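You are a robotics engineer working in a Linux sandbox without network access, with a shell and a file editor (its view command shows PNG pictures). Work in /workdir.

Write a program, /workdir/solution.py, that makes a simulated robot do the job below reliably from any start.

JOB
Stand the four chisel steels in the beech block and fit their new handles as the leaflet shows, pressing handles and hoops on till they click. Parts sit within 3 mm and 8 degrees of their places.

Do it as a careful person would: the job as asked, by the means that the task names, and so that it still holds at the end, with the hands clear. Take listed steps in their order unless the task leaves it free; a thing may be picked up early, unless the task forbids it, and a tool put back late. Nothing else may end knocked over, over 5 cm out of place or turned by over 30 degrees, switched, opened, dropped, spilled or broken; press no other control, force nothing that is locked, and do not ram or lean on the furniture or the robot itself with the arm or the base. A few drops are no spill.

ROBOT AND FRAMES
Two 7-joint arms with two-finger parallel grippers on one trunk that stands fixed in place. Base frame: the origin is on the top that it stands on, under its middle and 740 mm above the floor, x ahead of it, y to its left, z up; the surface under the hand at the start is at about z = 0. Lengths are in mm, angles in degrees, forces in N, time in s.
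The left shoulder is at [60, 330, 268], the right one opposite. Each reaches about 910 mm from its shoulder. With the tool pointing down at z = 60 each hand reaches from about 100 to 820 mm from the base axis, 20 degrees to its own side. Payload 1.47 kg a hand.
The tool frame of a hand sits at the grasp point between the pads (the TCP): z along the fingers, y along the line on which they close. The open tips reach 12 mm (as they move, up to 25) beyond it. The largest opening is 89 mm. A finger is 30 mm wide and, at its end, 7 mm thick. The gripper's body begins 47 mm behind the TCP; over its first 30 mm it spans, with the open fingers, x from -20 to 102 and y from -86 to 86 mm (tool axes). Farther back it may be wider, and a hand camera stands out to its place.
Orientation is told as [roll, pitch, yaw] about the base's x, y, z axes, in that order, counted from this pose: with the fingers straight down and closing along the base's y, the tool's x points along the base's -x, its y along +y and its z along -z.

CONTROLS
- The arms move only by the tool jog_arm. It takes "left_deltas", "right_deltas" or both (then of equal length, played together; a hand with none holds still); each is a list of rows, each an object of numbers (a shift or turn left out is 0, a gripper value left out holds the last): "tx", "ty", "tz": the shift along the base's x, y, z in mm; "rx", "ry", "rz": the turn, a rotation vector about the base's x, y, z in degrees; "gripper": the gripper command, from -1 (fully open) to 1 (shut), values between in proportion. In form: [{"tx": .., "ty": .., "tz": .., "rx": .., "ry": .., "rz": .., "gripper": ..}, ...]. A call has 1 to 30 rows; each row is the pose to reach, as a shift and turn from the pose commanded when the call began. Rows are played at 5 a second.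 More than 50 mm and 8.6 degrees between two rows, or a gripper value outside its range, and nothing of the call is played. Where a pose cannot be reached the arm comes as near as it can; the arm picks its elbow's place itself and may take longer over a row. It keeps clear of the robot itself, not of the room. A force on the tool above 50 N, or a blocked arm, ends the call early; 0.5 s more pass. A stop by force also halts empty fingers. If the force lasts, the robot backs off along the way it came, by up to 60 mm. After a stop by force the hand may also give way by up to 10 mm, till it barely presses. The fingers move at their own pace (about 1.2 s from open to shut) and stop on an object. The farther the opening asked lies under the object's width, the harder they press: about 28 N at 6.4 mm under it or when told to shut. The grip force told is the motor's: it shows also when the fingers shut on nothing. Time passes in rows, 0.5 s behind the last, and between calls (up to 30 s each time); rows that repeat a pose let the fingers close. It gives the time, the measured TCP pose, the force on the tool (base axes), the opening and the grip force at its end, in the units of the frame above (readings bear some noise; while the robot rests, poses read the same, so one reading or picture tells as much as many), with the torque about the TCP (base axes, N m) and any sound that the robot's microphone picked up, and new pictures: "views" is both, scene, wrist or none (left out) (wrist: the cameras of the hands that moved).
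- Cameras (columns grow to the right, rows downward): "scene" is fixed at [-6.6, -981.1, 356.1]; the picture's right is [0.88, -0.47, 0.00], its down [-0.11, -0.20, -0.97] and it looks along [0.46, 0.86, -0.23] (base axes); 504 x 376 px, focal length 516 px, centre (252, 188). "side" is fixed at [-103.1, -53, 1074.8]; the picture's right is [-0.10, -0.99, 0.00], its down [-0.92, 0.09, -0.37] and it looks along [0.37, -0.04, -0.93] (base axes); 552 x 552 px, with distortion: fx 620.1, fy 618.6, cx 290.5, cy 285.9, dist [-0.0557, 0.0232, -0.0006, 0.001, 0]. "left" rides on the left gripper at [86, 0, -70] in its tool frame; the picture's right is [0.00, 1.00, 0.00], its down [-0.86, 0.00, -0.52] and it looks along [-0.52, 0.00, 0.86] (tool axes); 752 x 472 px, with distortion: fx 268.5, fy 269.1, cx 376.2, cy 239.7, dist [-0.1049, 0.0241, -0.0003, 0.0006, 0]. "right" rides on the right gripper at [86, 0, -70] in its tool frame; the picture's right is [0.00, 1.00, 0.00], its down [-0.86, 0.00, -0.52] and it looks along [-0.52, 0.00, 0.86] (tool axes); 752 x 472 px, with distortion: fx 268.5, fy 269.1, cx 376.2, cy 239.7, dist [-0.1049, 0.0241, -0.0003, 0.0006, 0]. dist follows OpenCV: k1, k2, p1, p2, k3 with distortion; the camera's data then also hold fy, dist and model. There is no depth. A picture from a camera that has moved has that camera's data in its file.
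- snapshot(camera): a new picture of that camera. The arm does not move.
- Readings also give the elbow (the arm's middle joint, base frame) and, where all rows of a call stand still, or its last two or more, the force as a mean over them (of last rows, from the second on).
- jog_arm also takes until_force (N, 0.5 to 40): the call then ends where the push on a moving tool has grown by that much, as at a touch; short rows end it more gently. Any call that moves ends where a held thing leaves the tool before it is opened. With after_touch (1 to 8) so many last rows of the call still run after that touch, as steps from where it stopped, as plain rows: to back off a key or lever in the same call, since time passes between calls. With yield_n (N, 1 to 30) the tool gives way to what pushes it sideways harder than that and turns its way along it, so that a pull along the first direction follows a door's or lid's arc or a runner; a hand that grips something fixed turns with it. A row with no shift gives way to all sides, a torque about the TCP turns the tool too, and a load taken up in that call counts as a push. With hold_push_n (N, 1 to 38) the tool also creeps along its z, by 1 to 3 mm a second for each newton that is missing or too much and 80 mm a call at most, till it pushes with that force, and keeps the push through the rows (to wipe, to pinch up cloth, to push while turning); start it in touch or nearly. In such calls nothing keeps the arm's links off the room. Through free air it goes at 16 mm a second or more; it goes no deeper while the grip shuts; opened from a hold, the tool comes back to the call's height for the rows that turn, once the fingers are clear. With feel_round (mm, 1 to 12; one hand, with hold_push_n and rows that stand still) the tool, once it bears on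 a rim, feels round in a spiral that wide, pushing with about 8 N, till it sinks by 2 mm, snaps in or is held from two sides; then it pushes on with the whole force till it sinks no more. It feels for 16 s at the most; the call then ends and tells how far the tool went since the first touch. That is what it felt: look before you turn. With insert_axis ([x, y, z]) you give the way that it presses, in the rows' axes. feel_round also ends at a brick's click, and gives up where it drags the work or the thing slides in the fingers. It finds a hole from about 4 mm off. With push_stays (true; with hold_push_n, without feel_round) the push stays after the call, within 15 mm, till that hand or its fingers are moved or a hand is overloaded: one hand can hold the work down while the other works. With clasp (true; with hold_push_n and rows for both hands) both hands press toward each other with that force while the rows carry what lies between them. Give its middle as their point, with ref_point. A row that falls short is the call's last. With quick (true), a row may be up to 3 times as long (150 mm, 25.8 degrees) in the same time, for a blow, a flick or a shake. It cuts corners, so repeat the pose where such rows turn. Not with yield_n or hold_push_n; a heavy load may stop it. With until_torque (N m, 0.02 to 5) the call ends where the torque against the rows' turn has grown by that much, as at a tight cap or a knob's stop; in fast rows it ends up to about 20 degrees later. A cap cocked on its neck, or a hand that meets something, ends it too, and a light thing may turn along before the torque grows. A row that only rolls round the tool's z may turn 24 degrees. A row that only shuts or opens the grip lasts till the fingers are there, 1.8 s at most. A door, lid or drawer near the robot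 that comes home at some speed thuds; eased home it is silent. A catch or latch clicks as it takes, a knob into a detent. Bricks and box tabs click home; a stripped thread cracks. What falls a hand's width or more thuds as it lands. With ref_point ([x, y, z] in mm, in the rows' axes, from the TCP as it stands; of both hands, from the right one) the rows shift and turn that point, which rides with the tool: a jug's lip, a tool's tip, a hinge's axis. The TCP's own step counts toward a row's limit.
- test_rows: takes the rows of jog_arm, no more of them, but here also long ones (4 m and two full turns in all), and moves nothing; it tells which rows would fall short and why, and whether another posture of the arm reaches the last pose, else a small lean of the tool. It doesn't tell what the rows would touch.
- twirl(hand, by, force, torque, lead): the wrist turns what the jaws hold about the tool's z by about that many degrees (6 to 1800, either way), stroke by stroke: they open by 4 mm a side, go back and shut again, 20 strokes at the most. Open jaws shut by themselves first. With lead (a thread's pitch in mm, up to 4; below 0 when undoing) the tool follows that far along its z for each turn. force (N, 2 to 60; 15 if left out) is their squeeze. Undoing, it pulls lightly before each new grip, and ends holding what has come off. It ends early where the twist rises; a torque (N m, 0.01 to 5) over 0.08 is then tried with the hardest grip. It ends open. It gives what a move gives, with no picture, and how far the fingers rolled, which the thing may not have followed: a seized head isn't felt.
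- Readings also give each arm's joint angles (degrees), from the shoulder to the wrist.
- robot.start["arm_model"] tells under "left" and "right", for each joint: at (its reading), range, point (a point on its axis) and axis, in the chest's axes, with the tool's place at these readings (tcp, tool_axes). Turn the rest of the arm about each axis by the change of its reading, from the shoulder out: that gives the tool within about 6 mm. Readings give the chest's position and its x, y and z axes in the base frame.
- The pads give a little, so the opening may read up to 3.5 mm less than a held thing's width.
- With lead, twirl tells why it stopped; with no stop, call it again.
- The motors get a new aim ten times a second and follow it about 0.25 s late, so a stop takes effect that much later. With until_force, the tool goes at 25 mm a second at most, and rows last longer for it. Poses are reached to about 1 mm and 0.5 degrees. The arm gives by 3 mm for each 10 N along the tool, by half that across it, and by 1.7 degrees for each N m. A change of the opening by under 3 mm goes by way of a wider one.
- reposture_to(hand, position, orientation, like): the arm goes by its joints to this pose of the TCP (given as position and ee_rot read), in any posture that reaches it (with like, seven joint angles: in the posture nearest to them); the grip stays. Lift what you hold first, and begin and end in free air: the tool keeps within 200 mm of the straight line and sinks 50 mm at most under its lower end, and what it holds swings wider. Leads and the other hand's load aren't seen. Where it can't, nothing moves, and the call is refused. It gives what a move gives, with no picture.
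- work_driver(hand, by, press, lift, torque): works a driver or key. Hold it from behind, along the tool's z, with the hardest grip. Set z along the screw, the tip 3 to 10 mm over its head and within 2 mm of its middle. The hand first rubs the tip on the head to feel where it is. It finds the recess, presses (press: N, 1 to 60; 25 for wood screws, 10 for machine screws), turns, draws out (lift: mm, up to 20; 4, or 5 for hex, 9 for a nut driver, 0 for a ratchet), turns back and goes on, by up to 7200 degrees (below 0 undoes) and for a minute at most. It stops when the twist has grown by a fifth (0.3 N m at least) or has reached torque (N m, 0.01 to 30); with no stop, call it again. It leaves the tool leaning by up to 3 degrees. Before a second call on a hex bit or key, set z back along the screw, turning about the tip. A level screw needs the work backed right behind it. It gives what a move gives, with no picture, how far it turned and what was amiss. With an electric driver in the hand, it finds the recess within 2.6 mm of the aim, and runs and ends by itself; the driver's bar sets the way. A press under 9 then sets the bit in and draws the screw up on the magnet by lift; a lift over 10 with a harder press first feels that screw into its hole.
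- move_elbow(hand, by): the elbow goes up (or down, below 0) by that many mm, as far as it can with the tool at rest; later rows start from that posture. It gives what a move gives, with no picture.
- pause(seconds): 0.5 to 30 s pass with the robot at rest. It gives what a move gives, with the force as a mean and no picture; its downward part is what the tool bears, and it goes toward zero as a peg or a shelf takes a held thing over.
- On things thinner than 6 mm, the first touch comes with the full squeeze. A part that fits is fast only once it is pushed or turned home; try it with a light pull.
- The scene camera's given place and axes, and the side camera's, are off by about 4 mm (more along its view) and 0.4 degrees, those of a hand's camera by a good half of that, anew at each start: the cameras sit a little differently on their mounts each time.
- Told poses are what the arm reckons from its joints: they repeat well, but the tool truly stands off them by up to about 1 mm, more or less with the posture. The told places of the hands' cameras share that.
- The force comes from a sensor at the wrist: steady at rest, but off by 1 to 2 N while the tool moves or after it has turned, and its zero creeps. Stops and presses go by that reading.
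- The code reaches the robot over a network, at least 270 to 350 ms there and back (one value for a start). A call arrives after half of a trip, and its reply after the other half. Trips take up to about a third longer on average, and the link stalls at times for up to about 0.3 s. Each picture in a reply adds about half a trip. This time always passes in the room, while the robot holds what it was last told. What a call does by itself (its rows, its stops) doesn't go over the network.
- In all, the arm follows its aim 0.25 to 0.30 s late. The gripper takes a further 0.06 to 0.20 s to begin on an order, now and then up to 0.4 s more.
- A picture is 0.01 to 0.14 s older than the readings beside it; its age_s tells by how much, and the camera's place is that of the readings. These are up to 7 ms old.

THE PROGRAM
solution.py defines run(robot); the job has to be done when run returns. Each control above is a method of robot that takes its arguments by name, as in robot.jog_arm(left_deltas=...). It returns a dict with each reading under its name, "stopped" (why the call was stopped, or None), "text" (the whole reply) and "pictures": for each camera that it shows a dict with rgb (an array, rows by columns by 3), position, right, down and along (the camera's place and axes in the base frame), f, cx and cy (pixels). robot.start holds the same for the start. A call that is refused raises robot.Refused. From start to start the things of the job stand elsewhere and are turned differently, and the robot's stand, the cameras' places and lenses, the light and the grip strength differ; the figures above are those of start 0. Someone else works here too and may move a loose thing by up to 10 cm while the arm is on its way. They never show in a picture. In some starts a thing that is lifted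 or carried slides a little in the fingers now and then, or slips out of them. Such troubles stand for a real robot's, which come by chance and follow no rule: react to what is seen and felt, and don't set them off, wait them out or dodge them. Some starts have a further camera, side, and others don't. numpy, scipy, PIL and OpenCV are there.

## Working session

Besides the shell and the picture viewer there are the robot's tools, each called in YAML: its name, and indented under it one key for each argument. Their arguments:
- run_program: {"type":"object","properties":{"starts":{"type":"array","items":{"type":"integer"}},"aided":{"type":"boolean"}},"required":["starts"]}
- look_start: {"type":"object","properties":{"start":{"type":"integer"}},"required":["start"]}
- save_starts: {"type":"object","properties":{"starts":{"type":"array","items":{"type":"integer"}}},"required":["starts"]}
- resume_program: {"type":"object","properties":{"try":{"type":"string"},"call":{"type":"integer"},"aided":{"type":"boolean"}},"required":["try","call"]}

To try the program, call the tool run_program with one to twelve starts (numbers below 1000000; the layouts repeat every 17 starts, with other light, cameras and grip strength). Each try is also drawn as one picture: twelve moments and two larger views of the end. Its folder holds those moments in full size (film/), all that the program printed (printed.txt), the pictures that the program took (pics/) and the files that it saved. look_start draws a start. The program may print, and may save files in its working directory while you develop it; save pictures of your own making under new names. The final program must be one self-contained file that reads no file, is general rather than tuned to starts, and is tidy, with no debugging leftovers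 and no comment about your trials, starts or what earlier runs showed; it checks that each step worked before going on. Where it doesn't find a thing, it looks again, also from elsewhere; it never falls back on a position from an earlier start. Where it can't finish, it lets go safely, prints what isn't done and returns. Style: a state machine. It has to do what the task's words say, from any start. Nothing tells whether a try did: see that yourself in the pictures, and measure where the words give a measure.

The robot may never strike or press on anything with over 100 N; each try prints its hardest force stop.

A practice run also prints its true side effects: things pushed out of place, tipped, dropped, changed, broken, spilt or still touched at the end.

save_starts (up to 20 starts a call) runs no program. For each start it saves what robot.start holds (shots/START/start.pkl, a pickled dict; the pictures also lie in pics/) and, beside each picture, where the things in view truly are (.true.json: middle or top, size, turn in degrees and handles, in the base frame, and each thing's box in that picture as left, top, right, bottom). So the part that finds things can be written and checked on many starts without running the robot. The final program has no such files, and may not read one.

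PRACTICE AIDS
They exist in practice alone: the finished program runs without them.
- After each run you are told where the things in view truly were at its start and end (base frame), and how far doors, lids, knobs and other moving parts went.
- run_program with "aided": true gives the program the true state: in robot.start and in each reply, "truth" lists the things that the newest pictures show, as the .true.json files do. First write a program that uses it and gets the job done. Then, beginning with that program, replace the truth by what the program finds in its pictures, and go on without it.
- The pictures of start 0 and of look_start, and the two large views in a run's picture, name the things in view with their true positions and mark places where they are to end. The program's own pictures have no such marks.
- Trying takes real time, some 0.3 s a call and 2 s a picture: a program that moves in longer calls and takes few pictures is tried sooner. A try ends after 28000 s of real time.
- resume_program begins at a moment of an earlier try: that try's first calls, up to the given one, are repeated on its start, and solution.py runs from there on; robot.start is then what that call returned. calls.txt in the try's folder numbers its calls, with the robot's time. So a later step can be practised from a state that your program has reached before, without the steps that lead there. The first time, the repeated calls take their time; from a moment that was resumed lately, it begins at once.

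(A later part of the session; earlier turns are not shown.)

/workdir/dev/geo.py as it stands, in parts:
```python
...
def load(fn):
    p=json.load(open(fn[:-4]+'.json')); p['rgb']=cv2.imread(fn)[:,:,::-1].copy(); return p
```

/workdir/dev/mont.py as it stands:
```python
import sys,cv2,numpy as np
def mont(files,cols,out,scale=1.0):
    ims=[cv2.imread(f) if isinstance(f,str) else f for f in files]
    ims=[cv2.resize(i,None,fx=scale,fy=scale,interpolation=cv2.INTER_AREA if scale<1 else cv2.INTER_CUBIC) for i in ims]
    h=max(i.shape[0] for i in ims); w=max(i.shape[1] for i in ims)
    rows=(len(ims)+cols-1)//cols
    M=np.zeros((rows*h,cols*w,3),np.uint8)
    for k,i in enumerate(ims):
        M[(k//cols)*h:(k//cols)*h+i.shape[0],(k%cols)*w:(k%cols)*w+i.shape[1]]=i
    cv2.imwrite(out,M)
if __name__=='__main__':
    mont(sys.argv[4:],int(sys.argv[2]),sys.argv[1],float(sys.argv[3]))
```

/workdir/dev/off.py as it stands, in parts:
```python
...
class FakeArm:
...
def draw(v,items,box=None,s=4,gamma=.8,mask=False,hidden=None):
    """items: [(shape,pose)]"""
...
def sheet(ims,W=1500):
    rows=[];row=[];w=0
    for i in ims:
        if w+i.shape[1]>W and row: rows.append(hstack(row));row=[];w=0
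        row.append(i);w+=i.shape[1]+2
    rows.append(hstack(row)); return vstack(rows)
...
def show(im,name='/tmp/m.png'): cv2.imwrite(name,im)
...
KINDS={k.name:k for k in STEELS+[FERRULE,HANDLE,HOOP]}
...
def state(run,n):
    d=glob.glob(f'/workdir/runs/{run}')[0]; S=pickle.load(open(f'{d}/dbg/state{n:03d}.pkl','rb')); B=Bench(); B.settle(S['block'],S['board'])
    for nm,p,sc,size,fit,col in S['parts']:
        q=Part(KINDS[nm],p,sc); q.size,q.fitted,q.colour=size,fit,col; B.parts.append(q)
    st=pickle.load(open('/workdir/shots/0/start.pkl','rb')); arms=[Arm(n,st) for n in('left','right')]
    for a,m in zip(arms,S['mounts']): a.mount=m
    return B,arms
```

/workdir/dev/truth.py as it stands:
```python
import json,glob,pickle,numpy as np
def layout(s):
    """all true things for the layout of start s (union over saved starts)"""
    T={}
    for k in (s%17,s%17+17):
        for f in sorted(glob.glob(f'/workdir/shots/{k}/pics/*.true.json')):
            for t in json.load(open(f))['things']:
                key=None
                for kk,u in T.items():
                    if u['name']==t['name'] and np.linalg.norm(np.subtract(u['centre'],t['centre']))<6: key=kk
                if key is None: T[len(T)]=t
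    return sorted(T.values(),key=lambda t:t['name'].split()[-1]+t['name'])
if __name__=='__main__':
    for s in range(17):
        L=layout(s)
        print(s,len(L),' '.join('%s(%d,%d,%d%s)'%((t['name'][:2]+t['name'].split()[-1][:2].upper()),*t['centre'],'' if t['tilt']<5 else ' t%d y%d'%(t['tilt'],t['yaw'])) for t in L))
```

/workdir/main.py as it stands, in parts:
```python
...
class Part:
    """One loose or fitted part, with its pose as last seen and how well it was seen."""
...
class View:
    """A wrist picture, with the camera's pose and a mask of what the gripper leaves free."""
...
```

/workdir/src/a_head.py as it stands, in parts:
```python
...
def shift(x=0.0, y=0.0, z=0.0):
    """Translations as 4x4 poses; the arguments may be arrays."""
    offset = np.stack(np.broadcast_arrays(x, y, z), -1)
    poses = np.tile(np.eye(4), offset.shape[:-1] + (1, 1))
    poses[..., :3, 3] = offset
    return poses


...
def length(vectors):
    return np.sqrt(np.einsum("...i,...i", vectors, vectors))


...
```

```bash
cd /workdir; cat src/i_job.py
```

```text
# ---------------------------------------------------------------- the job

# x, y, yaw and pitch of the left hand for a look over the bench; the right one's are their mirror images.
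SURVEY = [(400, 130, 0, 0), (240, 240, 0, 15), (360, 480, 75, 0), (200, 480, 120, 15),
          (240, 160, 105, 0), (480, 120, 180, 0), (480, 320, 180, 0)]
BENCH_AREA = np.array([[0, 576], [-576, 576]])
OPEN, HOVER, LIFT, OVERSHOOT = 89, 22, 48, 7
AIM_OFFSETS = [(0, 0), (0, 0), (1.5, 0), (-1.5, 0), (0, 1.2), (0, -1.2)]


def strayed(before, after, kind):
    """How far either end of a part is from where it was; a ring's axis counts as if it were longer."""
    ends = (kind.height / 2 + np.array([[-1], [1]]) * max(kind.height / 2, 20)) * UP
    return length(placed(before, ends) - placed(after, ends)).max()


class Job:
    """The state machine.  Each state is a method that gives the next one; a Setback leads to recover."""

    def __init__(self, robot):
        self.mover, self.bench = Mover(robot), Bench()
        self.planner = Planner(self.bench, self.mover.arms)
        self.arm, self.views = self.mover.arms[0], []
        self.part = self.size = self.move = self.held = self.lost_at = self.setback = None
        self.surveys = self.vain_surveys = self.misses = self.setbacks = self.clicks = 0
        self.in_doubt, self.patience = True, 50

    def run(self):
        state = self.choose
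        while state:
            try:
                state = state()
            except Setback as setback:
                print(f"{state.__name__}: {setback}")
                self.setback, self.patience = setback, self.patience - 1
                state = self.recover if self.patience > -10 else None
        undone = [f"{kind.name} in slot {size + 1}" for size, stack in enumerate(self.bench.stacks)
                  for kind in build(size)[len(stack):]]
        print("Not done: " + ", ".join(undone) if undone else "All four chisels are fitted.")

    def choose(self):
        """Count what sits on its seat as fitted, and pick the next part of the leaflet's current step."""
        bench = self.bench
        if bench.block is None:
            return self.survey if self.surveys < 4 else self.finish
        for size in range(4):
            part = bench.occupant(size)
            if part and self.is_seated(part, size):
                bench.fasten(part, size)
                self.clicks = self.mover.clicks
        step = min(map(len, bench.stacks))
        if step == 4 or self.patience <= 0:
            return self.finish
        tasks = [(part, size) for size in range(4) for part in bench.loose() if len(bench.stacks[size]) == step
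                 and part.kind is bench.wanted(size) and part.size in (None, size)]
        if self.in_doubt or bench.missing() and self.vain_surveys < (1 if tasks else 4):
            return self.survey
        if not tasks:
            return self.finish
        occupants = [bench.occupant(size) for size in range(4)]
        self.part, self.size = min(tasks, key=lambda task: (
            occupants[task[1]] not in (None, task[0]), task[0].failures, task[0] is not occupants[task[1]],
            task[0] is not self.part, task[0].upright == (task[0].kind is HANDLE)))
        return self.locate

    def is_seated(self, part, size):
        """Whether a part stands on a chisel's seat and, if it is one that clicks, has just clicked."""
        if part.kind is not self.bench.wanted(size) or part.kind.clicks and not self.has_clicked():
            return False
        offset = origin(part.pose) - origin(self.bench.seat(size))
        return part.upright and abs(offset[2]) < 3 and length(offset) < 9

    def has_clicked(self):
        return self.mover.clicks > self.clicks

    # ---- finding things

    def survey(self):
        """Look over the whole bench, each time from somewhat different places."""
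        bench, self.views = self.bench, []
        first, relief = bench.block is None, bench.hazards()
        dx, dy, _ = rotated(turn(z=137 * self.surveys), np.array([45.0, 0, 0])) * (self.surveys > 0)
        self.surveys += 1
        for self.arm, (x, y, yaw, pitch) in itertools.product(self.mover.arms, SURVEY):
            side = self.arm.side
            goal = (shift(x + dx, side * (y + dy), 230) @ turn(z=side * (yaw + abs(dx))) @ turn(y=pitch)
                    @ POINTING_DOWN)
            goal = clear_above(goal[None], relief)
            if np.isfinite(reach_cost(self.arm, goal, relief))[0]:
                with contextlib.suppress(OutOfReach):
                    self.views.append(self.mover.travel(self.arm, goal[0], relief, OPEN, look=True))
        if (first or not bench.is_in_place(self.views)) and not bench.find_block(self.views):
            raise Setback("the block was not found")
        bench.review(self.views, BENCH_AREA, aloft=not first)
        if first:
            bench.calibrate(self.views, [part for part in bench.parts if part.upright and part.score > SURE
                                         and not part.kind.is_steel], 4)
        self.vain_surveys += bool(bench.missing()) and not first
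        self.in_doubt, self.lost_at, self.views = False, None, []
        return self.choose

    def look(self, points, face=None):
        """Take a picture of some points from another side than so far; of a face that looks some way, a close one."""
        self.arm = self.planner.nearest_arm(points.mean(0))
        for _ in range(3):
            goal = self.planner.viewpoint(points, self.arm, self.views, face)
            with contextlib.suppress(OutOfReach):
                return self.views.append(self.mover.travel(self.arm, goal, self.bench.hazards(), OPEN, look=True))
        raise OutOfReach("no viewpoint is within reach")

    def lose(self, part, place):
        """Forget where a part is; gives the state that looks for it."""
        print(f"a {part.kind.name} is not where it was")
        if part in self.bench.parts:
            self.bench.parts.remove(part)
        self.lost_at, self.vain_surveys = place, 0
        self.patience -= 1
        return self.search_nearby

    def search_nearby(self):
        """Look round the place where a part went missing."""
        centre, self.views = np.clip(self.lost_at[:2], *(BENCH_AREA + [[100, 0], [0, 0]]).T), []
        for offset in rotated(turn(z=[20, 110, 200, 290]), np.array([70.0, 0, 0])):
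            spot = np.clip(centre + offset[:2], *(BENCH_AREA + [[130, 0], [0, 0]]).T)
            self.look(np.c_[spot + grid(*[(-30, 0, 30)] * 2), np.full(9, 25)])
        if not self.bench.is_in_place(self.views):
            raise Setback("the block or the board has moved")
        self.bench.review(self.views, centre[:, None] + (-120, 120), aloft=True)
        return self.choose

    def locate(self):
        """Look at the part, and at any neighbour that doesn't show where it should."""
        part, bench, self.views = self.part, self.bench, []
        self.look(part.points)
        if not bench.confirm(part, self.views):
            self.look(part.points)
            if not bench.confirm(part, self.views):
                return self.lose(part, part.middle)
        for other in bench.loose():
            if other is not part and length(other.middle - part.middle) < 160 and not bench.shows(other, self.views):
                self.look(other.points)
                if not bench.confirm(other, self.views[-1:]):
                    return self.lose(other, other.middle)
        return self.inspect if part.kind.is_ring or not part.upright else self.approach

    def inspect(self):
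        """Look closely at how the part lies, and which way round it is."""
        part, bench = self.part, self.bench
        if part.kind is HANDLE:
            self.look(part.points)
        else:
            for face in part.telling_faces():
                self.look(part.points[part.kind.points[:, 2] < 80], face)
        if not bench.confirm(part, self.views):
            return self.lose(part, part.middle)
        bench.orient(part, self.views)
        return self.approach

    # ---- taking a part

    def approach(self):
        """Plan the move, bring the open fingers over the part, and look once more."""
        self.move = move = self.planner.next_move(self.part, self.size, self.arm)
        if not move:
            raise Setback(f"no way found to take a {self.part.kind.name}")
        part, before, self.arm = move.part, move.part.pose, move.arm
        tips = placed(move.pick, hand_points(round(move.opening))[0])[:, 2].min()
        self.mover.grip(self.arm, move.opening)
        view = self.mover.travel(self.arm, raised(move.pick, part.points[:, 2].max() + 14 - tips),
                                 self.bench.hazards(), look=True)
        if not (self.bench.confirm if part.upright else self.bench.shows)(part, [view]):
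            self.rise()
            return self.lose(part, part.middle)
        if strayed(before, part.pose, part.kind) > 3:
            self.patience -= 1
            self.rise()
            return self.approach if self.patience > 0 else self.choose
        self.move = move._replace(pick=shift(*(origin(part.pose) - origin(before)) * (1, 1, 0)) @ move.pick)
        self.mover.rehearse(self.arm, between(self.arm.tool, self.move.pick))
        return self.take

    def take(self):
        """Go down round the part, shut the fingers and lift it."""
        move, arm = self.move, self.arm
        self.mover.slide(arm, raised(move.pick, origin(arm.tool)[2] - origin(move.pick)[2]))
        if self.mover.press(arm, move.pick, 4) < 3:
            self.mover.grip(arm, 0)
        if not self.is_holding():
            arm.shunned.append(move.pick)
            raise Setback(f"the fingers did not get hold of the {move.part.kind.name}")
        self.bench.parts.remove(move.part)
        self.hold(inverse(move.grasp))
        self.misses, self.setbacks, self.clicks, self.lost_at = 0, 0, self.mover.clicks, None
        self.mover.slide(arm, raised(arm.tool, LIFT), step=12)
        return self.carry

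    def is_holding(self):
        return -min(4, self.move.width / 2) < self.arm.width - self.move.width < 2.5

    def hold(self, pose):
        """Note how the part sits in the tool's frame; None when the hand is empty."""
        self.held = pose
        self.arm.load = np.zeros((0, 3)) if pose is None else placed(pose, self.move.part.kind.points)

    def rise(self):
        """Draw the hand straight up, clear of everything."""
        self.mover.slide(self.arm, clear_above(self.arm.tool[None], self.bench.hazards())[0], step=15)

    # ---- placing it

    def carry(self):
        """Bring the part over its goal and look at it there."""
        move = self.move
        over = raised(move.goal, move.part.kind.entry + HOVER) @ inverse(self.held)
        self.views = [self.mover.travel(self.arm, over, self.bench.relief(), look=True)]
        self.mover.rehearse(self.arm, between(over, move.goal @ inverse(self.held)))
        return self.align if move.fits else self.set_down

    def choose_goal(self, may_fit=True):
        """Choose anew where and how the part in the hand is to go."""
        self.move = Planner(self.bench, self.mover.arms, self.move).another_goal(self.size, may_fit)
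        return self.carry

    def measure_held(self, view):
        """See how the part sits between the pads, where it may have slid or swung; gives whether it shows."""
        kind, gripped = self.move.part.kind, inverse(self.move.grasp)
        if not self.is_holding():
            raise Setback(f"the {kind.name} has left the fingers")
        axis = gripped[:3, 2]
        along = (fingertip(self.move.width) - 8) * axis[2] - origin(gripped) @ axis
        frame = (view.tool @ shift(*origin(gripped) + np.clip(along, 0, kind.height) * axis)
                 @ turn(y=np.degrees(np.arctan2(axis[0], axis[2]))))

        def fit(starts, spread):
            poses = [nudged(frame, [aside, 0, slid, 0, swung, 0]) @ view.tool @ gripped for aside, slid, swung in starts]
            return best_fit(kind.shape, poses, [view], frame, spread + [7 if kind.is_steel else 0.1], reach=4)

        pose, score = fit(grid((0, -2, 2), [0], [0]), [1.5, 0.8, 0.3, 1, 1])
        loose_pose, loose_score = fit(grid([0], (0, -5, -11, 5), (0, -12, 12)), [2, 1, 3, 1.5, 5])
        if loose_score > max(score + 0.07, LIKELY - 0.1):
            pose, score = loose_pose, loose_score
            self.move = self.move._replace(grasp=inverse(pose) @ view.tool)
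        if score > LIKELY - 0.1:
            self.hold(inverse(view.tool) @ pose)
            view.mask(placed(pose, kind.points[::3]))
        return score > LIKELY - 0.1

    def measure_seat(self, view):
        """See where the slot is, or which way the chisel leans in it; gives whether it shows."""
        bench, stack, pivot = self.bench, self.bench.stacks[self.size], self.bench.slot(self.size)
        hidden = bench.relief(stack).hides
        if not stack:
            block, score = refine(BLOCK, bench.block, [view], pivot, [2, 2, 0.1, 0.02, 0.02, 0.7], hidden, 5)
            if score > LIKELY:
                bench.settle(block, bench.board)
            return score > LIKELY
        shape = Shape(*[(piece, lift + part.kind.seat) for part in stack[2:] or stack
                        for piece, lift in part.kind.shape.pieces])
        facing = turn(z=180 * (stack[0].pose[:3, 0] @ pivot[:3, 0] < 0))
        starts = [pivot @ turn(across, along) @ shift(z=SLOT_FOOT - BLOCK_TOP) @ facing
                  for across, along in grid((-0.7, 0.7), (-2, 0, 2))]
        foot, score = best_fit(shape, starts, [view], pivot, [1.2, 1.2, 0.3, 1, 1, 2], hidden, 4)
        if score > LIKELY - 0.05:
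            for part in stack:
                part.pose = foot @ shift(z=part.kind.seat)
        return score > LIKELY - 0.05

    def over_seat(self, height):
        """The tool's pose with the held part in line with its seat, at some height over it."""
        seat = self.bench.seat(self.size) @ shift(*AIM_OFFSETS[self.misses % len(AIM_OFFSETS)], height)
        if self.part.kind.is_steel:
            return seat @ turn(z=180 * (self.move.goal[:3, 0] @ seat[:3, 0] < 0)) @ inverse(self.held)
        return aligned(self.arm.tool @ self.held, seat) @ inverse(self.held)

    def align(self):
        """Measure the part and its seat in one picture, and line them up."""
        kind = self.part.kind
        for _ in range(3):
            if not self.measure_held(self.views[-1]):
                raise Setback(f"the {kind.name} doesn't show in the fingers")
            if not self.measure_seat(self.views[-1]):
                raise Setback(f"slot {self.size + 1} doesn't show as it should")
            over = self.over_seat(kind.entry + HOVER)
            if strayed(over @ self.held, self.arm.tool @ self.held, kind) < 4:
                break
            self.views = [self.mover.slide(self.arm, over, look=True)]
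        return self.insert

    def insert(self):
        """Lower the part onto its seat; press a handle or a hoop until it clicks."""
        kind, arm = self.part.kind, self.arm
        self.mover.slide(arm, self.over_seat(kind.entry + 8), step=8)
        goal = self.over_seat(-OVERSHOOT)
        for force in (3, 8, 14):
            left = self.mover.press(arm, goal, force) - OVERSHOOT
            if not self.is_holding():
                raise Setback(f"the {kind.name} has left the fingers")
            if self.has_clicked() if kind.clicks else left < 5:
                return self.release
            if left > kind.entry - 3:
                break
        print(f"the {kind.name} stopped {left:.0f} mm short of its seat")
        self.misses += 1
        if self.misses % len(AIM_OFFSETS) == 0:
            raise Setback(f"the {kind.name} won't go on")
        self.mover.slide(arm, self.over_seat(kind.entry + HOVER), step=5)
        if not kind.is_steel:
            arm.shunned.append(arm.tool)
        return self.choose_goal

    def set_down(self):
        """Lower the part onto a free spot."""
        self.measure_held(self.views[-1])
        move, arm = self.move, self.arm
        goal = aligned(arm.tool @ self.held, move.goal) @ inverse(self.held)
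        goal = raised(goal, max(-2, self.bench.fixed.overlap(placed(goal, hand_points(round(move.width))[0]), 0) + 0.5))
        self.mover.slide(arm, raised(goal, move.part.kind.entry), step=8)
        self.mover.press(arm, goal, 3)
        self.patience -= 1
        return self.release

    def let_go(self):
        """Lower the part where it is until it touches something."""
        self.move = self.move._replace(goal=self.arm.tool @ self.held, fits=False)
        for _ in range(6):
            if self.mover.press(self.arm, raised(self.arm.tool, -60), 3) > 3:
                break
        return self.release

    def release(self):
        """Open the fingers and draw them back; a part that hasn't clicked is then looked at."""
        move, part, bench = self.move, self.move.part, self.bench
        part.pose = aligned(self.arm.tool @ self.held, bench.seat(self.size) if move.fits else move.goal)
        self.hold(None)
        bench.parts.append(part)
        self.mover.grip(self.arm, move.opening)
        if move.fits and not part.kind.clicks:
            return self.check
        self.rise()
        return self.choose

    def check(self):
        """Make sure, with the hand drawn back, that a steel or a ferrule has stayed on its seat."""
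        part, bench = self.part, self.bench
        view = self.mover.slide(self.arm, clear_above(self.arm.tool[None], bench.relief())[0], look=True, step=15)
        pivot, hidden = bench.slot(self.size), bench.relief(bench.stacks[self.size] + [part]).hides
        starts = [nudged(pivot, [0, 0, 0, 0, along, 0]) @ part.pose for along in (0, -2, 2)]
        part.pose, score = best_fit(part.kind.shape, starts, [view], pivot, [1, 1, 1.5, 1, 1, 2], hidden, 4)
        return self.choose if score > LIKELY and self.is_seated(part, self.size) else self.lose(part, part.middle)

    # ---- when something goes wrong

    def recover(self):
        """Get the hand clear, and go on from what is then known."""
        move, arm, is_reach = self.move, self.arm, isinstance(self.setback, OutOfReach)
        if self.held is not None and self.is_holding():
            return self.try_again
        dropped, place = self.held is not None, origin(arm.tool)
        self.hold(None)
        if move and move.arm is arm and arm.width < move.opening - 2:
            self.mover.grip(arm, move.opening)
        self.rise()
        if dropped:
            return self.lose(move.part, place)
        if self.part:
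            self.part.failures += 1
        if is_reach:
            return self.choose
        self.in_doubt |= self.lost_at is not None or not self.part
        self.lost_at = place
        return self.choose if self.in_doubt else self.search_nearby

    def try_again(self):
        """Try the part in the hand twice more, from other sides; then put it down and look over the bench."""
        move, arm = self.move, self.arm
        self.setbacks += 1
        if move.fits and move.part.kind.clicks and self.has_clicked():
            return self.release
        if self.setbacks > 5:
            return self.let_go
        if not move.part.kind.is_steel:
            arm.shunned.append(move.goal @ move.grasp)
        self.mover.slide(arm, raised(arm.tool, move.part.kind.entry), step=5)
        if self.setbacks > 2:
            self.in_doubt = True
            move.part.failures += 1
        return self.choose_goal(may_fit=self.setbacks <= 2)

    def finish(self):
        """Leave the hands clear."""
        for self.arm in self.mover.arms:
            self.mover.park(self.arm, self.bench.hazards())


def run(robot):
    Job(robot).run()
```

```bash
cd /workdir; cat dev/hooks.py; cat dev/off.py; cat dev/dbg.py; ls runs/018_start3 runs/018_start3/dbg | head -40
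```

```text
"""development wrapper: logs to log.txt, saves overlays in dbg/"""
import sys,os,time,pickle,re,inspect,resource,traceback
sys.path.insert(0,'/workdir/dev')
import numpy as np, cv2
cv2.setNumThreads(1)
def install(M):
    np.set_printoptions(precision=1,suppress=True,linewidth=200)
    os.makedirs('dbg',exist_ok=True); F=open('log.txt','w',buffering=1); S=dict(n=0,t=0,k=0,truth={})
    def log(*a): print(*a,file=F)
    class Abort(BaseException): pass
    S.update(Abort=Abort,said=[],rec=[])
    def pr(*a):
        log('!!',*a,*([S['last']] if re.search('short of its goal|was stopped',a[0]) else [])); S['said'].append(re.sub(r'\d+ mm short','',a[0])[:45])
        if len(S['said'])<=5 or re.match('All|Not',a[0]): print('#%d'%S['n'],a[0][:80])
        if S['said'].count(S['said'][-1])>=8 or len(S['said'])>24: raise Abort()
    M.print=pr
    reh=M.Mover.rehearse
    def rh(self,arm,poses):
        try: reh(self,arm,poses)
        except M.Setback: log('    REHEARSAL failed',arm.name,M.origin(poses[-1]),S['verdict'][S['verdict'].find('('):][:120],arm.joints); raise
    M.Mover.rehearse=rh
    init=M.Mover.__init__
    class Proxy:
        def __init__(s,r): s.r=r
        def __getattr__(s,k): return getattr(s.r,k)
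        def test_rows(s,**kw):
            S['n']+=1; S['verdict']='(refused'; r=s.r.test_rows(**kw); S['verdict']=r['text']; return r
    M.Mover.__init__=lambda self,robot:init(self,Proxy(robot))
    def record(tag,kind,pose,views,**more):
        S['rec'].append(dict(tag=tag,n=S['n'],kind=kind.name,pose=pose,truth=S['truth'],views=[(v.arm.name,M.origin(v.told),v.tool,v.width,v.arm.mount) for v in views],**more))
    call=M.Mover.call
    def c(self,control,**kw):
        S['n']+=1
        try: r=call(self,control,**kw)
        except M.Setback as e: log(' #%d refused'%S['n'],e); raise
        S['t']=r.get('t',0); h=re.findall(r'heard[^\n]*|out of reach[^\n]*',r['text'])
        name='left' if 'left_deltas' in kw or kw.get('hand')=='left' else 'right'
        S['last']=(name,r[name+'_joint angles'],r[name+'_position'],r[name+'_wrist_force'],[l for l in r['text'].split('\n') if ': [' not in l][:4])
        if r['stopped'] or h or 'until_force' in kw:
            log('   #%d'%S['n'],control,kw.get('until_force',''),'STOP %s'%re.sub(r'stopped in | \(\w+ hand\)|the force on the tool changed.*','',r['stopped'])[:50] if r['stopped'] else '',*h,np.array(r[name+'_position']),'F',np.array(r[name+'_wrist_force']),'w',r[name+'_gripper_width'])
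        if r.get('truth'): S['truth']=r['truth']
        return r
    M.Mover.call=c
    def crop(v,shape,pose,hidden):
        P,px,n,w=[i[0] for i in v.outline(shape,pose[None])]
        if hidden is not None and len(P): w=w*~hidden(P,v.eye)
        if not len(px): return None
        lo=np.clip(px.min(0)-14,0,[700,420]).astype(int); hi=np.clip(px.max(0)+14,lo+20,[752,472]).astype(int); s=min(4,420/max(hi-lo))
        im=cv2.resize(v.rgb[lo[1]:hi[1],lo[0]:hi[0],::-1],None,fx=s,fy=s,interpolation=cv2.INTER_CUBIC); im=(255*(im/255.)**.8).astype(np.uint8)
        for u in ((px[w>.2]-lo+.5)*s-.5): cv2.circle(im,(int(u[0]*16),int(u[1]*16)),12,(0,255,0),-1,cv2.LINE_AA,4)
        return im
    def save(tag,views,shape,pose,hidden,score):
        for j,v in enumerate(views[:2]):
            im=crop(v,shape,pose,hidden)
            if im is None: continue
            cv2.putText(im,'%d %s %.2f'%(S['n'],tag,score),(2,12),0,.42,(0,0,255),1,cv2.LINE_AA); S['k']+=1
            cv2.imwrite('dbg/%03d_%03d_%s.jpg'%(S['n'],S['k'],tag),im)
    def true_near(kind,mid):
        key={'ferrule':'ferrule','handle':'handle','hoop':'hoop'}.get(kind.name,'chisel')
        T=S['truth']; T=T.get('things',[]) if isinstance(T,dict) else T
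        T=[t for t in T if key in t['name']]
        if not T: return ''
        t=min(T,key=lambda t:np.linalg.norm(t['centre']-mid)); d=np.array(t['centre'])-mid
        return 'TRUE%s t%d'%(np.round(d,1),t['tilt'])+(' y%d'%t['yaw'] if kind.is_steel else '') if np.linalg.norm(d)<40 else ''
    refine=M.refine
    def rf(shape,pose,views,frame,spread,hidden=None,reach=6.0):
        p,sc=refine(shape,pose,views,frame,spread,hidden,reach); who=sys._getframe(1).f_code.co_name
        if who in('measure_seat','is_in_place') or who=='shows' and sc<.36:
            m=M.inverse(frame)@p@M.inverse(pose)@frame
            log('   ',who,'%.2f'%sc,M.origin(m),M.rotation_vector(m),*([M.origin(frame)] if who=='shows' else []))
            if who!='is_in_place': save(who.replace('measure_',''),views,shape,p,hidden,sc)
        return p,sc
    M.refine=rf
    bf=M.best_fit
    def bft(shape,starts,views,frame,spread,hidden=None,reach=6.0):
        p,sc=bf(shape,starts,views,frame,spread,hidden,reach); fr=sys._getframe(1); who=fr.f_code.co_name
        if who=='fit':
            ref=starts[0]; m=M.inverse(frame)@p@M.inverse(ref)@frame; kind=fr.f_locals['kind']; firm=spread[2]<1
            if firm: S['firm']=sc
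            if firm or sc>S['firm']+.03:
                log('    held' if firm else '    LOOSE','%.2f'%sc,M.origin(m),M.rotation_vector(m),true_near(kind,M.Part(kind,p).middle),*(['my y%.0f'%(M.heading(p[:3,0])-90)] if kind.is_steel else [])); record('held' if firm else 'loose',kind,p,views,start=starts[0],frame=frame); save('held' if firm else 'loose',views,shape,p,hidden,sc)
        elif who in('measure_seat','check'):
            m=M.inverse(frame)@p; J=fr.f_locals['self']; kind=J.part.kind if who=='check' else J.bench.stacks[J.size][-1].kind
            log('   ',who,'%.2f'%sc,M.origin(m),'axis',np.degrees(m[:2,2]),true_near(kind,M.Part(kind,p if who=='check' else p@M.shift(z=kind.seat)).middle)); record(who,kind,p,views,frame=frame); save(who.replace('measure_',''),views,shape,p,hidden,sc)
        return p,sc
    M.best_fit=bft
    fit=M.Bench.fit
    def ft(self,part,views,relief,rivals=()):
        before=part.middle; sc=fit(self,part,views,relief,rivals)
        if sys._getframe(1).f_code.co_name=='confirm':
            log('    fit',part.kind.name,len(views),'%.2f'%sc,part.middle,'d',part.middle-before,'lean %.0f'%M.lean(part.pose),true_near(part.kind,part.middle),*(['my y%.0f'%(M.heading(part.pose[:3,0])-90)] if part.kind.is_steel and part.upright else [])); save('fit',views,part.kind.shape,part.pose,relief.hides,sc)
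        return sc
    M.Bench.fit=ft
    ori=M.Bench.orient
    def orient(self,part,views):
        l,c=M.lean(part.pose),part.conviction; ax=part.pose[:3,0 if part.kind.is_steel else 2]; ori(self,part,views)
        log('    orient',part.kind.name,'lean %.0f'%M.lean(part.pose),'FLIPPED' if ax@part.pose[:3,0 if part.kind.is_steel else 2]<0 else '','conv %.2f -> %.2f'%(c,part.conviction),true_near(part.kind,part.middle)); record('orient',part.kind,part.pose,views)
    M.Bench.orient=orient
    nm=M.Planner.next_move
    def nmv(self,*a):
        m=nm(self,*a)
        if m:
            tl=lambda T:'%+d'%((180-M.lean(T))*np.sign(T[2,0]+1e-6))
            log('    plan',m.part.kind.name,m.arm.name,'%.1f'%m.cost,'fit' if m.fits else 'PARK %s'%M.origin(m.goal),tl(m.pick),tl(m.goal@m.grasp),'w',m.width,m.opening)
        return m
    M.Planner.next_move=nmv
    def wrap(name):
        f=getattr(M.Job,name)
        def g(self,*a):
            if name in('recover','survey','search_nearby','let_go','finish','try_again'): log('#%d t%.0f'%(S['n'],S['t']),name)
            if name=='locate': log('#%d t%.0f locate'%(S['n'],S['t']),self.part.kind.name,self.part.middle,'-> slot',self.size)
            if name in('survey','search_nearby','choose'):
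                try: pickle.dump(dict(block=self.bench.block,board=self.bench.board,mounts=[a.mount for a in self.mover.arms],parts=[(p.kind.name,p.pose,p.score,p.size,p.fitted,p.colour) for p in self.bench.parts]),open('dbg/state%03d.pkl'%S['n'],'wb'))
                except Exception: pass
            r=f(self,*a)
            if name in('survey','search_nearby'): log('    found',' '.join('%s(%d,%d,%d)%.2f'%(p.kind.name[:3],*p.middle[:2],M.lean(p.pose),p.score) for p in self.bench.parts if not p.fitted),'missing',[k.name for k in self.bench.missing()])
            return r
        g.__name__=name; setattr(M.Job,name,g)
    for n in('survey','search_nearby','choose','locate','recover','finish','let_go','try_again'):
        if hasattr(M.Job,n): wrap(n)
    def done():
        pickle.dump(S['rec'],open('dbg/rec.pkl','wb')); print(len(S['said'])-1,'troubles','calls',S['n'],'t %.0f'%S['t'],'cpu %.0f'%time.process_time(),'MB',resource.getrusage(0).ru_maxrss//1024)
    return S,log,done
"""offline helpers"""
import sys; sys.path.insert(0,'/workdir'); sys.path.insert(0,'/workdir/dev')
import json,glob,os,pickle,time
import numpy as np, cv2
import main as M
from main import *
from rect import vstack,hstack
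from mont import mont
np.set_printoptions(precision=2,suppress=True,linewidth=160)
CAM=np.eye(4); CAM[:3,:3]=np.array([[0,1,0],[-.8563,0,-.5164],[-.5164,0,.8563]]).T; CAM[:3,3]=[86,0,-70]
class FakeArm:
    def __init__(s,name): s.name=name; s.mount=np.eye(4); s.width=88.9; s.tool=None
def loadview(fn,arms,width=88.9):
    p=json.load(open(fn[:-4]+'.json')); p['rgb']=cv2.imread(fn)[:,:,::-1].copy()
    arm=arms['left' if 'left' in os.path.basename(fn) else 'right']
    T=np.eye(4); u,_,v=np.linalg.svd(np.array([p['right'],p['down'],p['along']]).T); T[:3,:3]=u@v; T[:3,3]=p['position']
    arm.tool=T@inverse(CAM); arm.width=width
    v=View(p,arm); v.name=os.path.basename(fn); return v
def newarms(): return {h:FakeArm(h) for h in('left','right')}
def draw(v,items,box=None,s=4,gamma=.8,mask=False,hidden=None):
    """items: [(shape,pose)]"""
    O=[[i[0] for i in v.outline(sh,p[None])] for sh,p in items]
    if box is None:
        px=np.vstack([o[1] for o in O]); lo=np.maximum(px.min(0)-12,0).astype(int); hi=np.minimum(px.max(0)+12,[752,472]).astype(int); box=(*lo,*hi)
    x0,y0,x1,y1=box
    if x1<=x0 or y1<=y0: return np.zeros((4,4,3),np.uint8)
    im=v.rgb[y0:y1,x0:x1,::-1].copy()
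    if mask: im[v.free[y0:y1,x0:x1]==0,2]=120
    im=(255*(cv2.resize(im,None,fx=s,fy=s,interpolation=cv2.INTER_CUBIC)/255.)**gamma).astype(np.uint8)
    for P,px,n,w in O:
        if hidden: w=w*~hidden(P,v.eye)
        for u in ((px[w>.2]-[x0,y0]+.5)*s-.5): cv2.circle(im,(int(u[0]*16),int(u[1]*16)),16 if s>2 else 8,(0,255,0),-1,cv2.LINE_AA,4)
    return im
def sheet(ims,W=1500):
    rows=[];row=[];w=0
    for i in ims:
        if w+i.shape[1]>W and row: rows.append(hstack(row));row=[];w=0
        row.append(i);w+=i.shape[1]+2
    rows.append(hstack(row)); return vstack(rows)
from truth import layout
def rundir(s): return sorted(glob.glob(f'/workdir/runs/*_start{s}'))[0]
def survey(s):
    arms=newarms(); F=[f for f in sorted(glob.glob(rundir(s)+'/pics/*.png')) if ('left' in f or 'right' in f) and '/000_' not in f]
    return arms,[loadview(f,arms) for f in F]
def trueblock(s):
    t=[t for t in layout(s) if t['name'].startswith('narrow')][0]['centre']
    return np.array([335 if t[0]>450 else 285,t[1]-235.])
def show(im,name='/tmp/m.png'): cv2.imwrite(name,im)
def calibrated(s):
    arms,V=survey(s); tb=trueblock(s)
    b,bo=calibrate(V,[BLOCK,BOARD],[shift(*tb)]*2,Relief(placed(shift(*tb),np.vstack([board_fittings(),block_top()]))).hides,9)
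    return arms,V,b,bo
def truepose(t,flip=False):
    """rough pose from a truth record"""
    n=t['name']; kind=FERRULE if 'ferr' in n else HOOP if 'hoop' in n else HANDLE if 'handle' in n else STEELS[['na','me','wi','br'].index(n[:2])]
    if t['tilt']<5: R=np.eye(4)
    else: R=turn(z=t['yaw']-90+180*flip)@turn(y=t['tilt'])
    return kind,shift(*t['centre'])@R@shift(z=-kind.height/2)
def part_refine(kind,pose,V,hid,up,reaches=7):
    c=placed(pose,UP[None]*kind.height/2)[0]
    return refine(kind.shape,pose,V,shift(*c),[4,4,1,.2,.2,3] if up else [4,4,4,10,10,10],hid,reaches)
KINDS={k.name:k for k in STEELS+[FERRULE,HANDLE,HOOP]}
def known(s):
    arms,V=survey(s); B=Bench(); b,bo,parts,mounts=pickle.load(open(f'/workdir/dev/found{s}.pkl','rb'))
    for k in arms: arms[k].mount=mounts[k]
    for v in V: v.mask_gripper()
    B.settle(b,bo)
    for n,p,sc,col in parts: B.parts.append(Part(KINDS[n],p,sc)); B.parts[-1].colour=col
    return arms,V,B
def state(run,n):
    d=glob.glob(f'/workdir/runs/{run}')[0]; S=pickle.load(open(f'{d}/dbg/state{n:03d}.pkl','rb')); B=Bench(); B.settle(S['block'],S['board'])
    for nm,p,sc,size,fit,col in S['parts']:
        q=Part(KINDS[nm],p,sc); q.size,q.fitted,q.colour=size,fit,col; B.parts.append(q)
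    st=pickle.load(open('/workdir/shots/0/start.pkl','rb')); arms=[Arm(n,st) for n in('left','right')]
    for a,m in zip(arms,S['mounts']): a.mount=m
    return B,arms
"""dbg.py RUN pattern [max]  -> /tmp/m.png"""
from off import *
import re
run=glob.glob(f'/workdir/runs/{sys.argv[1]}')[0]; F=[f for f in sorted(glob.glob(run+'/dbg/*.jpg')) if re.search(sys.argv[2],os.path.basename(f))][:int(sys.argv[3]) if len(sys.argv)>3 else 24]
h=int(sys.argv[4]) if len(sys.argv)>4 else 260
ims=[cv2.imread(f) for f in F]; ims=[cv2.resize(i,None,fx=min(1,h/i.shape[0]),fy=min(1,h/i.shape[0]),interpolation=cv2.INTER_AREA) for i in ims]
show(sheet(ims,1400))
runs/018_start3:
calls.txt
dbg
film
film.png
log.txt
pics
printed.txt
solution.py

runs/018_start3/dbg:
039_001_fit.jpg
042_002_fit.jpg
051_003_held.jpg
051_004_seat.jpg
055_005_check.jpg
057_006_fit.jpg
060_007_fit.jpg
068_008_held.jpg
068_009_seat.jpg
072_010_check.jpg
074_011_fit.jpg
077_012_fit.jpg
085_013_held.jpg
085_014_seat.jpg
089_015_check.jpg
091_016_fit.jpg
093_017_fit.jpg
093_018_fit.jpg
108_019_held.jpg
116_020_fit.jpg
120_021_fit.jpg
120_022_fit.jpg
132_023_held.jpg
140_024_fit.jpg
142_025_fit.jpg
142_026_fit.jpg
153_027_held.jpg
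159_028_fit.jpg
163_029_fit.jpg
```

```bash
cd /workdir; cat > dev/rec.py <<'E'
from off import *
def records(run,tags=None):
    d=glob.glob(f'/workdir/runs/{run}')[0]; R=pickle.load(open(d+'/dbg/rec.pkl','rb'))
    F=[f for f in sorted(glob.glob(d+'/pics/*.png')) if 'left' in f or 'right' in f]
    pos=np.array([json.load(open(f[:-4]+'.json'))['position'] for f in F]); num=np.array([int(os.path.basename(f)[:3]) for f in F])
    for r in R:
        if tags and r['tag'] not in tags: continue
        V=[]
        for name,p,tool,width,mount in r['views']:
            ok=np.flatnonzero(length(pos-p)<.02); ok=ok[num[ok]<=r['n']+1] if (num[ok]<=r['n']+1).any() else ok
            f=F[ok[-1]]; arm=FakeArm(name); arm.mount=mount; arm.tool=tool; arm.width=width
            pic=json.load(open(f[:-4]+'.json')); pic['rgb']=cv2.imread(f)[:,:,::-1].copy(); v=View(pic,arm); v.name=os.path.basename(f); V.append(v)
        r['V']=V; r['K']=KINDS[r['kind']]; r['dir']=d
        T=r['truth']; r['T']=T.get('things',[]) if isinstance(T,dict) else T
        yield r
def lastate(r):
    ns=[int(f[-7:-4]) for f in glob.glob(r['dir']+'/dbg/state*.pkl')]; n=max(k for k in ns if k<=r['n'])
    return state(os.path.basename(r['dir']),n)[0]
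def true_near(r,kind,mid):
    key={'ferrule':'ferrule','handle':'handle','hoop':'hoop'}.get(kind.name,'chisel')
    T=[t for t in r['T'] if key in t['name']]
    if not T: return None
    t=min(T,key=lambda t:np.linalg.norm(t['centre']-mid)); return t if np.linalg.norm(t['centre']-mid)<40 else None
E
grep -h "measure_seat\|held\|!!" runs/018_start3/log.txt | tail -40; ls runs/018_start3/pics | tail -5
```

```text
    measure_seat 0.37 [ -1.5   0.6 -42. ] axis [ 2.4 -0.8] TRUE[0.6 2.5 0.2] t2
    held 0.64 [-0.1  0.7  0.1] [ 0.   0.5 -0. ] TRUE[-0.1  1.2  0.5] t3
    measure_seat 0.35 [ -1.1   0.9 -42. ] axis [ 2.2 -0.9] TRUE[0.8 2.5 0.2] t2
!! the hoop stopped 14 mm short of its seat
    held 0.71 [-0.3  0.9  0. ] [0.2 0.9 0. ] TRUE[0.7 0.9 1.4] t1
    measure_seat 0.38 [ -1.1   0.6 -42. ] axis [ 1.9 -0.4] TRUE[2.  1.4 0.2] t2
    held 0.59 [-1.  -0.3  0.1] [-0.3  0.2  0. ] TRUE[-0.2 -0.1 -0.2] t3
    measure_seat 0.32 [ -1.4  -0.4 -42. ] axis [2.1 0.4] TRUE[ 1.4 -0.1  0.3] t2
!! align: slot 2 doesn't show as it should
    held 0.70 [-0.5  0.4  0. ] [-0.   0.7 -0. ] TRUE[-0.7  0.5  0.4] t3
    measure_seat 0.28 [ -1.2  -0.4 -41.9] axis [2.3 0.6] TRUE[ 0.7 -0.7  0.3] t2
!! align: slot 2 doesn't show as it should
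    held 0.74 [-1.3  0.5 -0.1] [ 0.1 -0.1  0. ] TRUE[-0.6  0.2 -0.1] t4
    measure_seat 0.40 [ -1.2   0.4 -42. ] axis [ 2.1 -0.6] TRUE[1.4 2.  0.3] t2
    held 0.68 [-1.1  0.9 -0.1] [ 0.1 -0.1  0. ] TRUE[0.  0.  0.7] t2
    measure_seat 0.38 [ -1.5   1.2 -42. ] axis [ 2.2 -0.9] TRUE[1.3 2.2 0.3] t2
!! the hoop stopped 14 mm short of its seat
    held 0.63 [-1.3  0.7 -0.1] [-0.1  0.2  0. ] TRUE[-0.2  0.8 -0.2] t3
    measure_seat 0.41 [ -1.2  -0.6 -42. ] axis [1.8 0.4] TRUE[2.  0.1 0.3] t2
    held 0.66 [ 1.9  0.8 -0.1] [ 0.  -0.5  0. ] TRUE[-0.7  0.3  0.2] t1
    measure_seat 0.37 [ -2.1  -0.1 -42. ] axis [ 2.3 -0.5] TRUE[1.5 2.3 1.4] t2
    held 0.66 [1.7 0.9 0. ] [ 0.1 -0.4  0. ] TRUE[-0.5  0.7  0.2] t2
    measure_seat 0.38 [ -1.4   0.3 -42. ] axis [ 2.1 -0.5] TRUE[1.4 2.  1.4] t2
!! the hoop stopped 14 mm short of its seat
    held 0.63 [2.3 0.4 0. ] [-0.2  1.   0. ] TRUE[-0.2 -0.   0.7] t6
    measure_seat 0.27 [ -1.1  -0.2 -42. ] axis [2.  0.4] TRUE[ 1.2 -0.4  0.3] t2
!! align: slot 3 doesn't show as it should
    held 0.54 [ 2.8 -0.3  0.1] [-0.2  0.8 -0. ] TRUE[-0.5  0.5  0.5] t5
    measure_seat 0.36 [ -1.6  -0.3 -41.9] axis [2.3 0.3] TRUE[1.  0.1 0.3] t2
    held 0.55 [ 2.1 -0.4  0.2] [-0.2  0.7  0. ] TRUE[ 0.1  0.  -0.2] t6
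    measure_seat 0.29 [ -1.8  -0.5 -41.9] axis [2.2 0.5] TRUE[ 1.3 -0.4  0.3] t2
!! align: slot 3 doesn't show as it should
    held 0.73 [ 1.4  0.7 -0. ] [-0.1  0.8  0. ] TRUE[0.1 1.  0.6] t2
    measure_seat 0.43 [ -1.8  -0.  -42. ] axis [2.  0.2] TRUE[1.9 0.2 0.3] t2
    held 0.54 [2.1 0.5 0. ] [-0.1  0.   0. ] TRUE[-0.6  0.1  0.6] t89
    held 0.71 [3.8 0.2 0. ] [ 0.1 -0.6  0. ] TRUE[-1.3  2.7 -0.7] t2
    held 0.37 [ 1.8  0.  -0. ] [ 0.2  0.2 -0. ] TRUE[-1.5  1.9  1.5] t15
    held 0.55 [ 0.3 -0.4  0.1] [0.  0.3 0. ] TRUE[-0.5 -0.   1.1] t1
    measure_seat 0.62 [  1.   -0.5 -42. ] axis [-0.5  0.2] TRUE[-0.5  0.7  1.3] t1
!! All four chisels are fitted.
701_right.png
706_right.json
706_right.png
713_right.json
713_right.png
```

```bash
cd /workdir; cat > dev/t_seat.py <<'E'
from rec import *
ims=[]
for r in records(sys.argv[1],['measure_seat']):
    if r['kind']!='handle': continue
    v=r['V'][0]; foot=r['pose']; hp=foot@shift(z=HANDLE.seat); mid=Part(HANDLE,hp).middle
    t=true_near(r,HANDLE,mid); st=[t for t in r['T'] if 'chisel' in t['name'] or 'steel' in t['name']]
    s=min(st,key=lambda s:length((np.array(s['centre'])-mid)[:2])) if st else None
    print(r['n'],v.name,t['name'],t['centre'],t['tilt'],t['yaw'],s and s['centre'],'mine',mid, 'eye',v.eye-mid)
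    if len(ims)<12: ims.append(draw(v,[(HANDLE.shape,hp)],s=3))
show(sheet(ims,1500))
E
cd dev; python t_seat.py 018_start3
```

```text
489 543_right.png ash handle [339.0, 117.0, 199.0] 2 1.0 [336.0, 117.0, 100.0] mine [337.83 115.38 198.8 ] eye [-65.17 -14.1  177.45]
493 547_right.png ash handle [339.0, 117.0, 199.0] 2 1.0 [336.0, 117.0, 100.0] mine [337.85 117.59 198.8 ] eye [-44.81  56.02 174.96]
497 551_right.png ash handle [339.0, 117.0, 199.0] 2 1.0 [336.0, 117.0, 100.0] mine [338.35 114.47 198.76] eye [ 29.21  79.08 170.42]
498 553_right.png ash handle [339.0, 117.0, 199.0] 2 1.0 [336.0, 117.0, 100.0] mine [338.18 114.54 198.79] eye [ 28.79  71.17 172.52]
504 558_right.png ash handle [339.0, 117.0, 199.0] 2 1.0 [336.0, 117.0, 100.0] mine [337.   115.61 198.83] eye [ 80.87  15.71 170.28]
523 578_right.png boxwood handle [339.0, 39.0, 199.0] 2 -180.0 [336.0, 39.0, 100.0] mine [337.62  39.08 198.74] eye [-67.23  23.17 176.88]
527 582_right.png boxwood handle [339.0, 39.0, 199.0] 2 -180.0 [336.0, 39.0, 100.0] mine [338.29  39.72 198.74] eye [ -9.57  77.92 172.76]
531 586_right.png boxwood handle [339.0, 39.0, 199.0] 2 -180.0 [336.0, 39.0, 100.0] mine [337.65  36.96 198.72] eye [ 68.82  60.4  168.62]
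532 588_right.png boxwood handle [339.0, 39.0, 199.0] 2 -180.0 [336.0, 39.0, 100.0] mine [337.71  36.76 198.72] eye [ 63.42  53.45 172.62]
538 593_right.png boxwood handle [339.0, 39.0, 199.0] 2 -180.0 [336.0, 39.0, 100.0] mine [337.03  38.91 198.74] eye [ 82.8  -26.14 170.27]
557 613_right.png stained handle [339.0, -39.0, 200.0] 2 -14.0 [336.0, -39.0, 100.0] mine [337.54 -41.32 198.65] eye [ 63.95  65.5  153.91]
558 615_right.png stained handle [339.0, -39.0, 200.0] 2 -14.0 [336.0, -39.0, 100.0] mine [337.62 -41.03 198.64] eye [ 75.21  66.01 150.44]
564 620_right.png stained handle [339.0, -39.0, 199.0] 2 -14.0 [336.0, -39.0, 100.0] mine [337.76 -38.61 198.68] eye [-19.98  88.15 154.31]
568 624_right.png stained handle [339.0, -39.0, 199.0] 2 -14.0 [336.0, -39.0, 100.0] mine [337.96 -39.08 198.69] eye [-90.64  21.85 154.84]
569 626_right.png stained handle [339.0, -39.0, 199.0] 2 -14.0 [336.0, -39.0, 100.0] mine [337.67 -38.63 198.67] eye [-88.56  26.49 154.55]
573 629_right.png stained handle [339.0, -39.0, 199.0] 2 -14.0 [336.0, -39.0, 100.0] mine [337.11 -39.18 198.66] eye [ 99.68 -26.68 146.58]
655 713_right.png walnut handle [332.0, -117.0, 200.0] 1 61.0 [334.0, -117.0, 100.0] mine [ 332.49 -117.72  198.68] eye [-73.86  17.9  173.2 ]
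```

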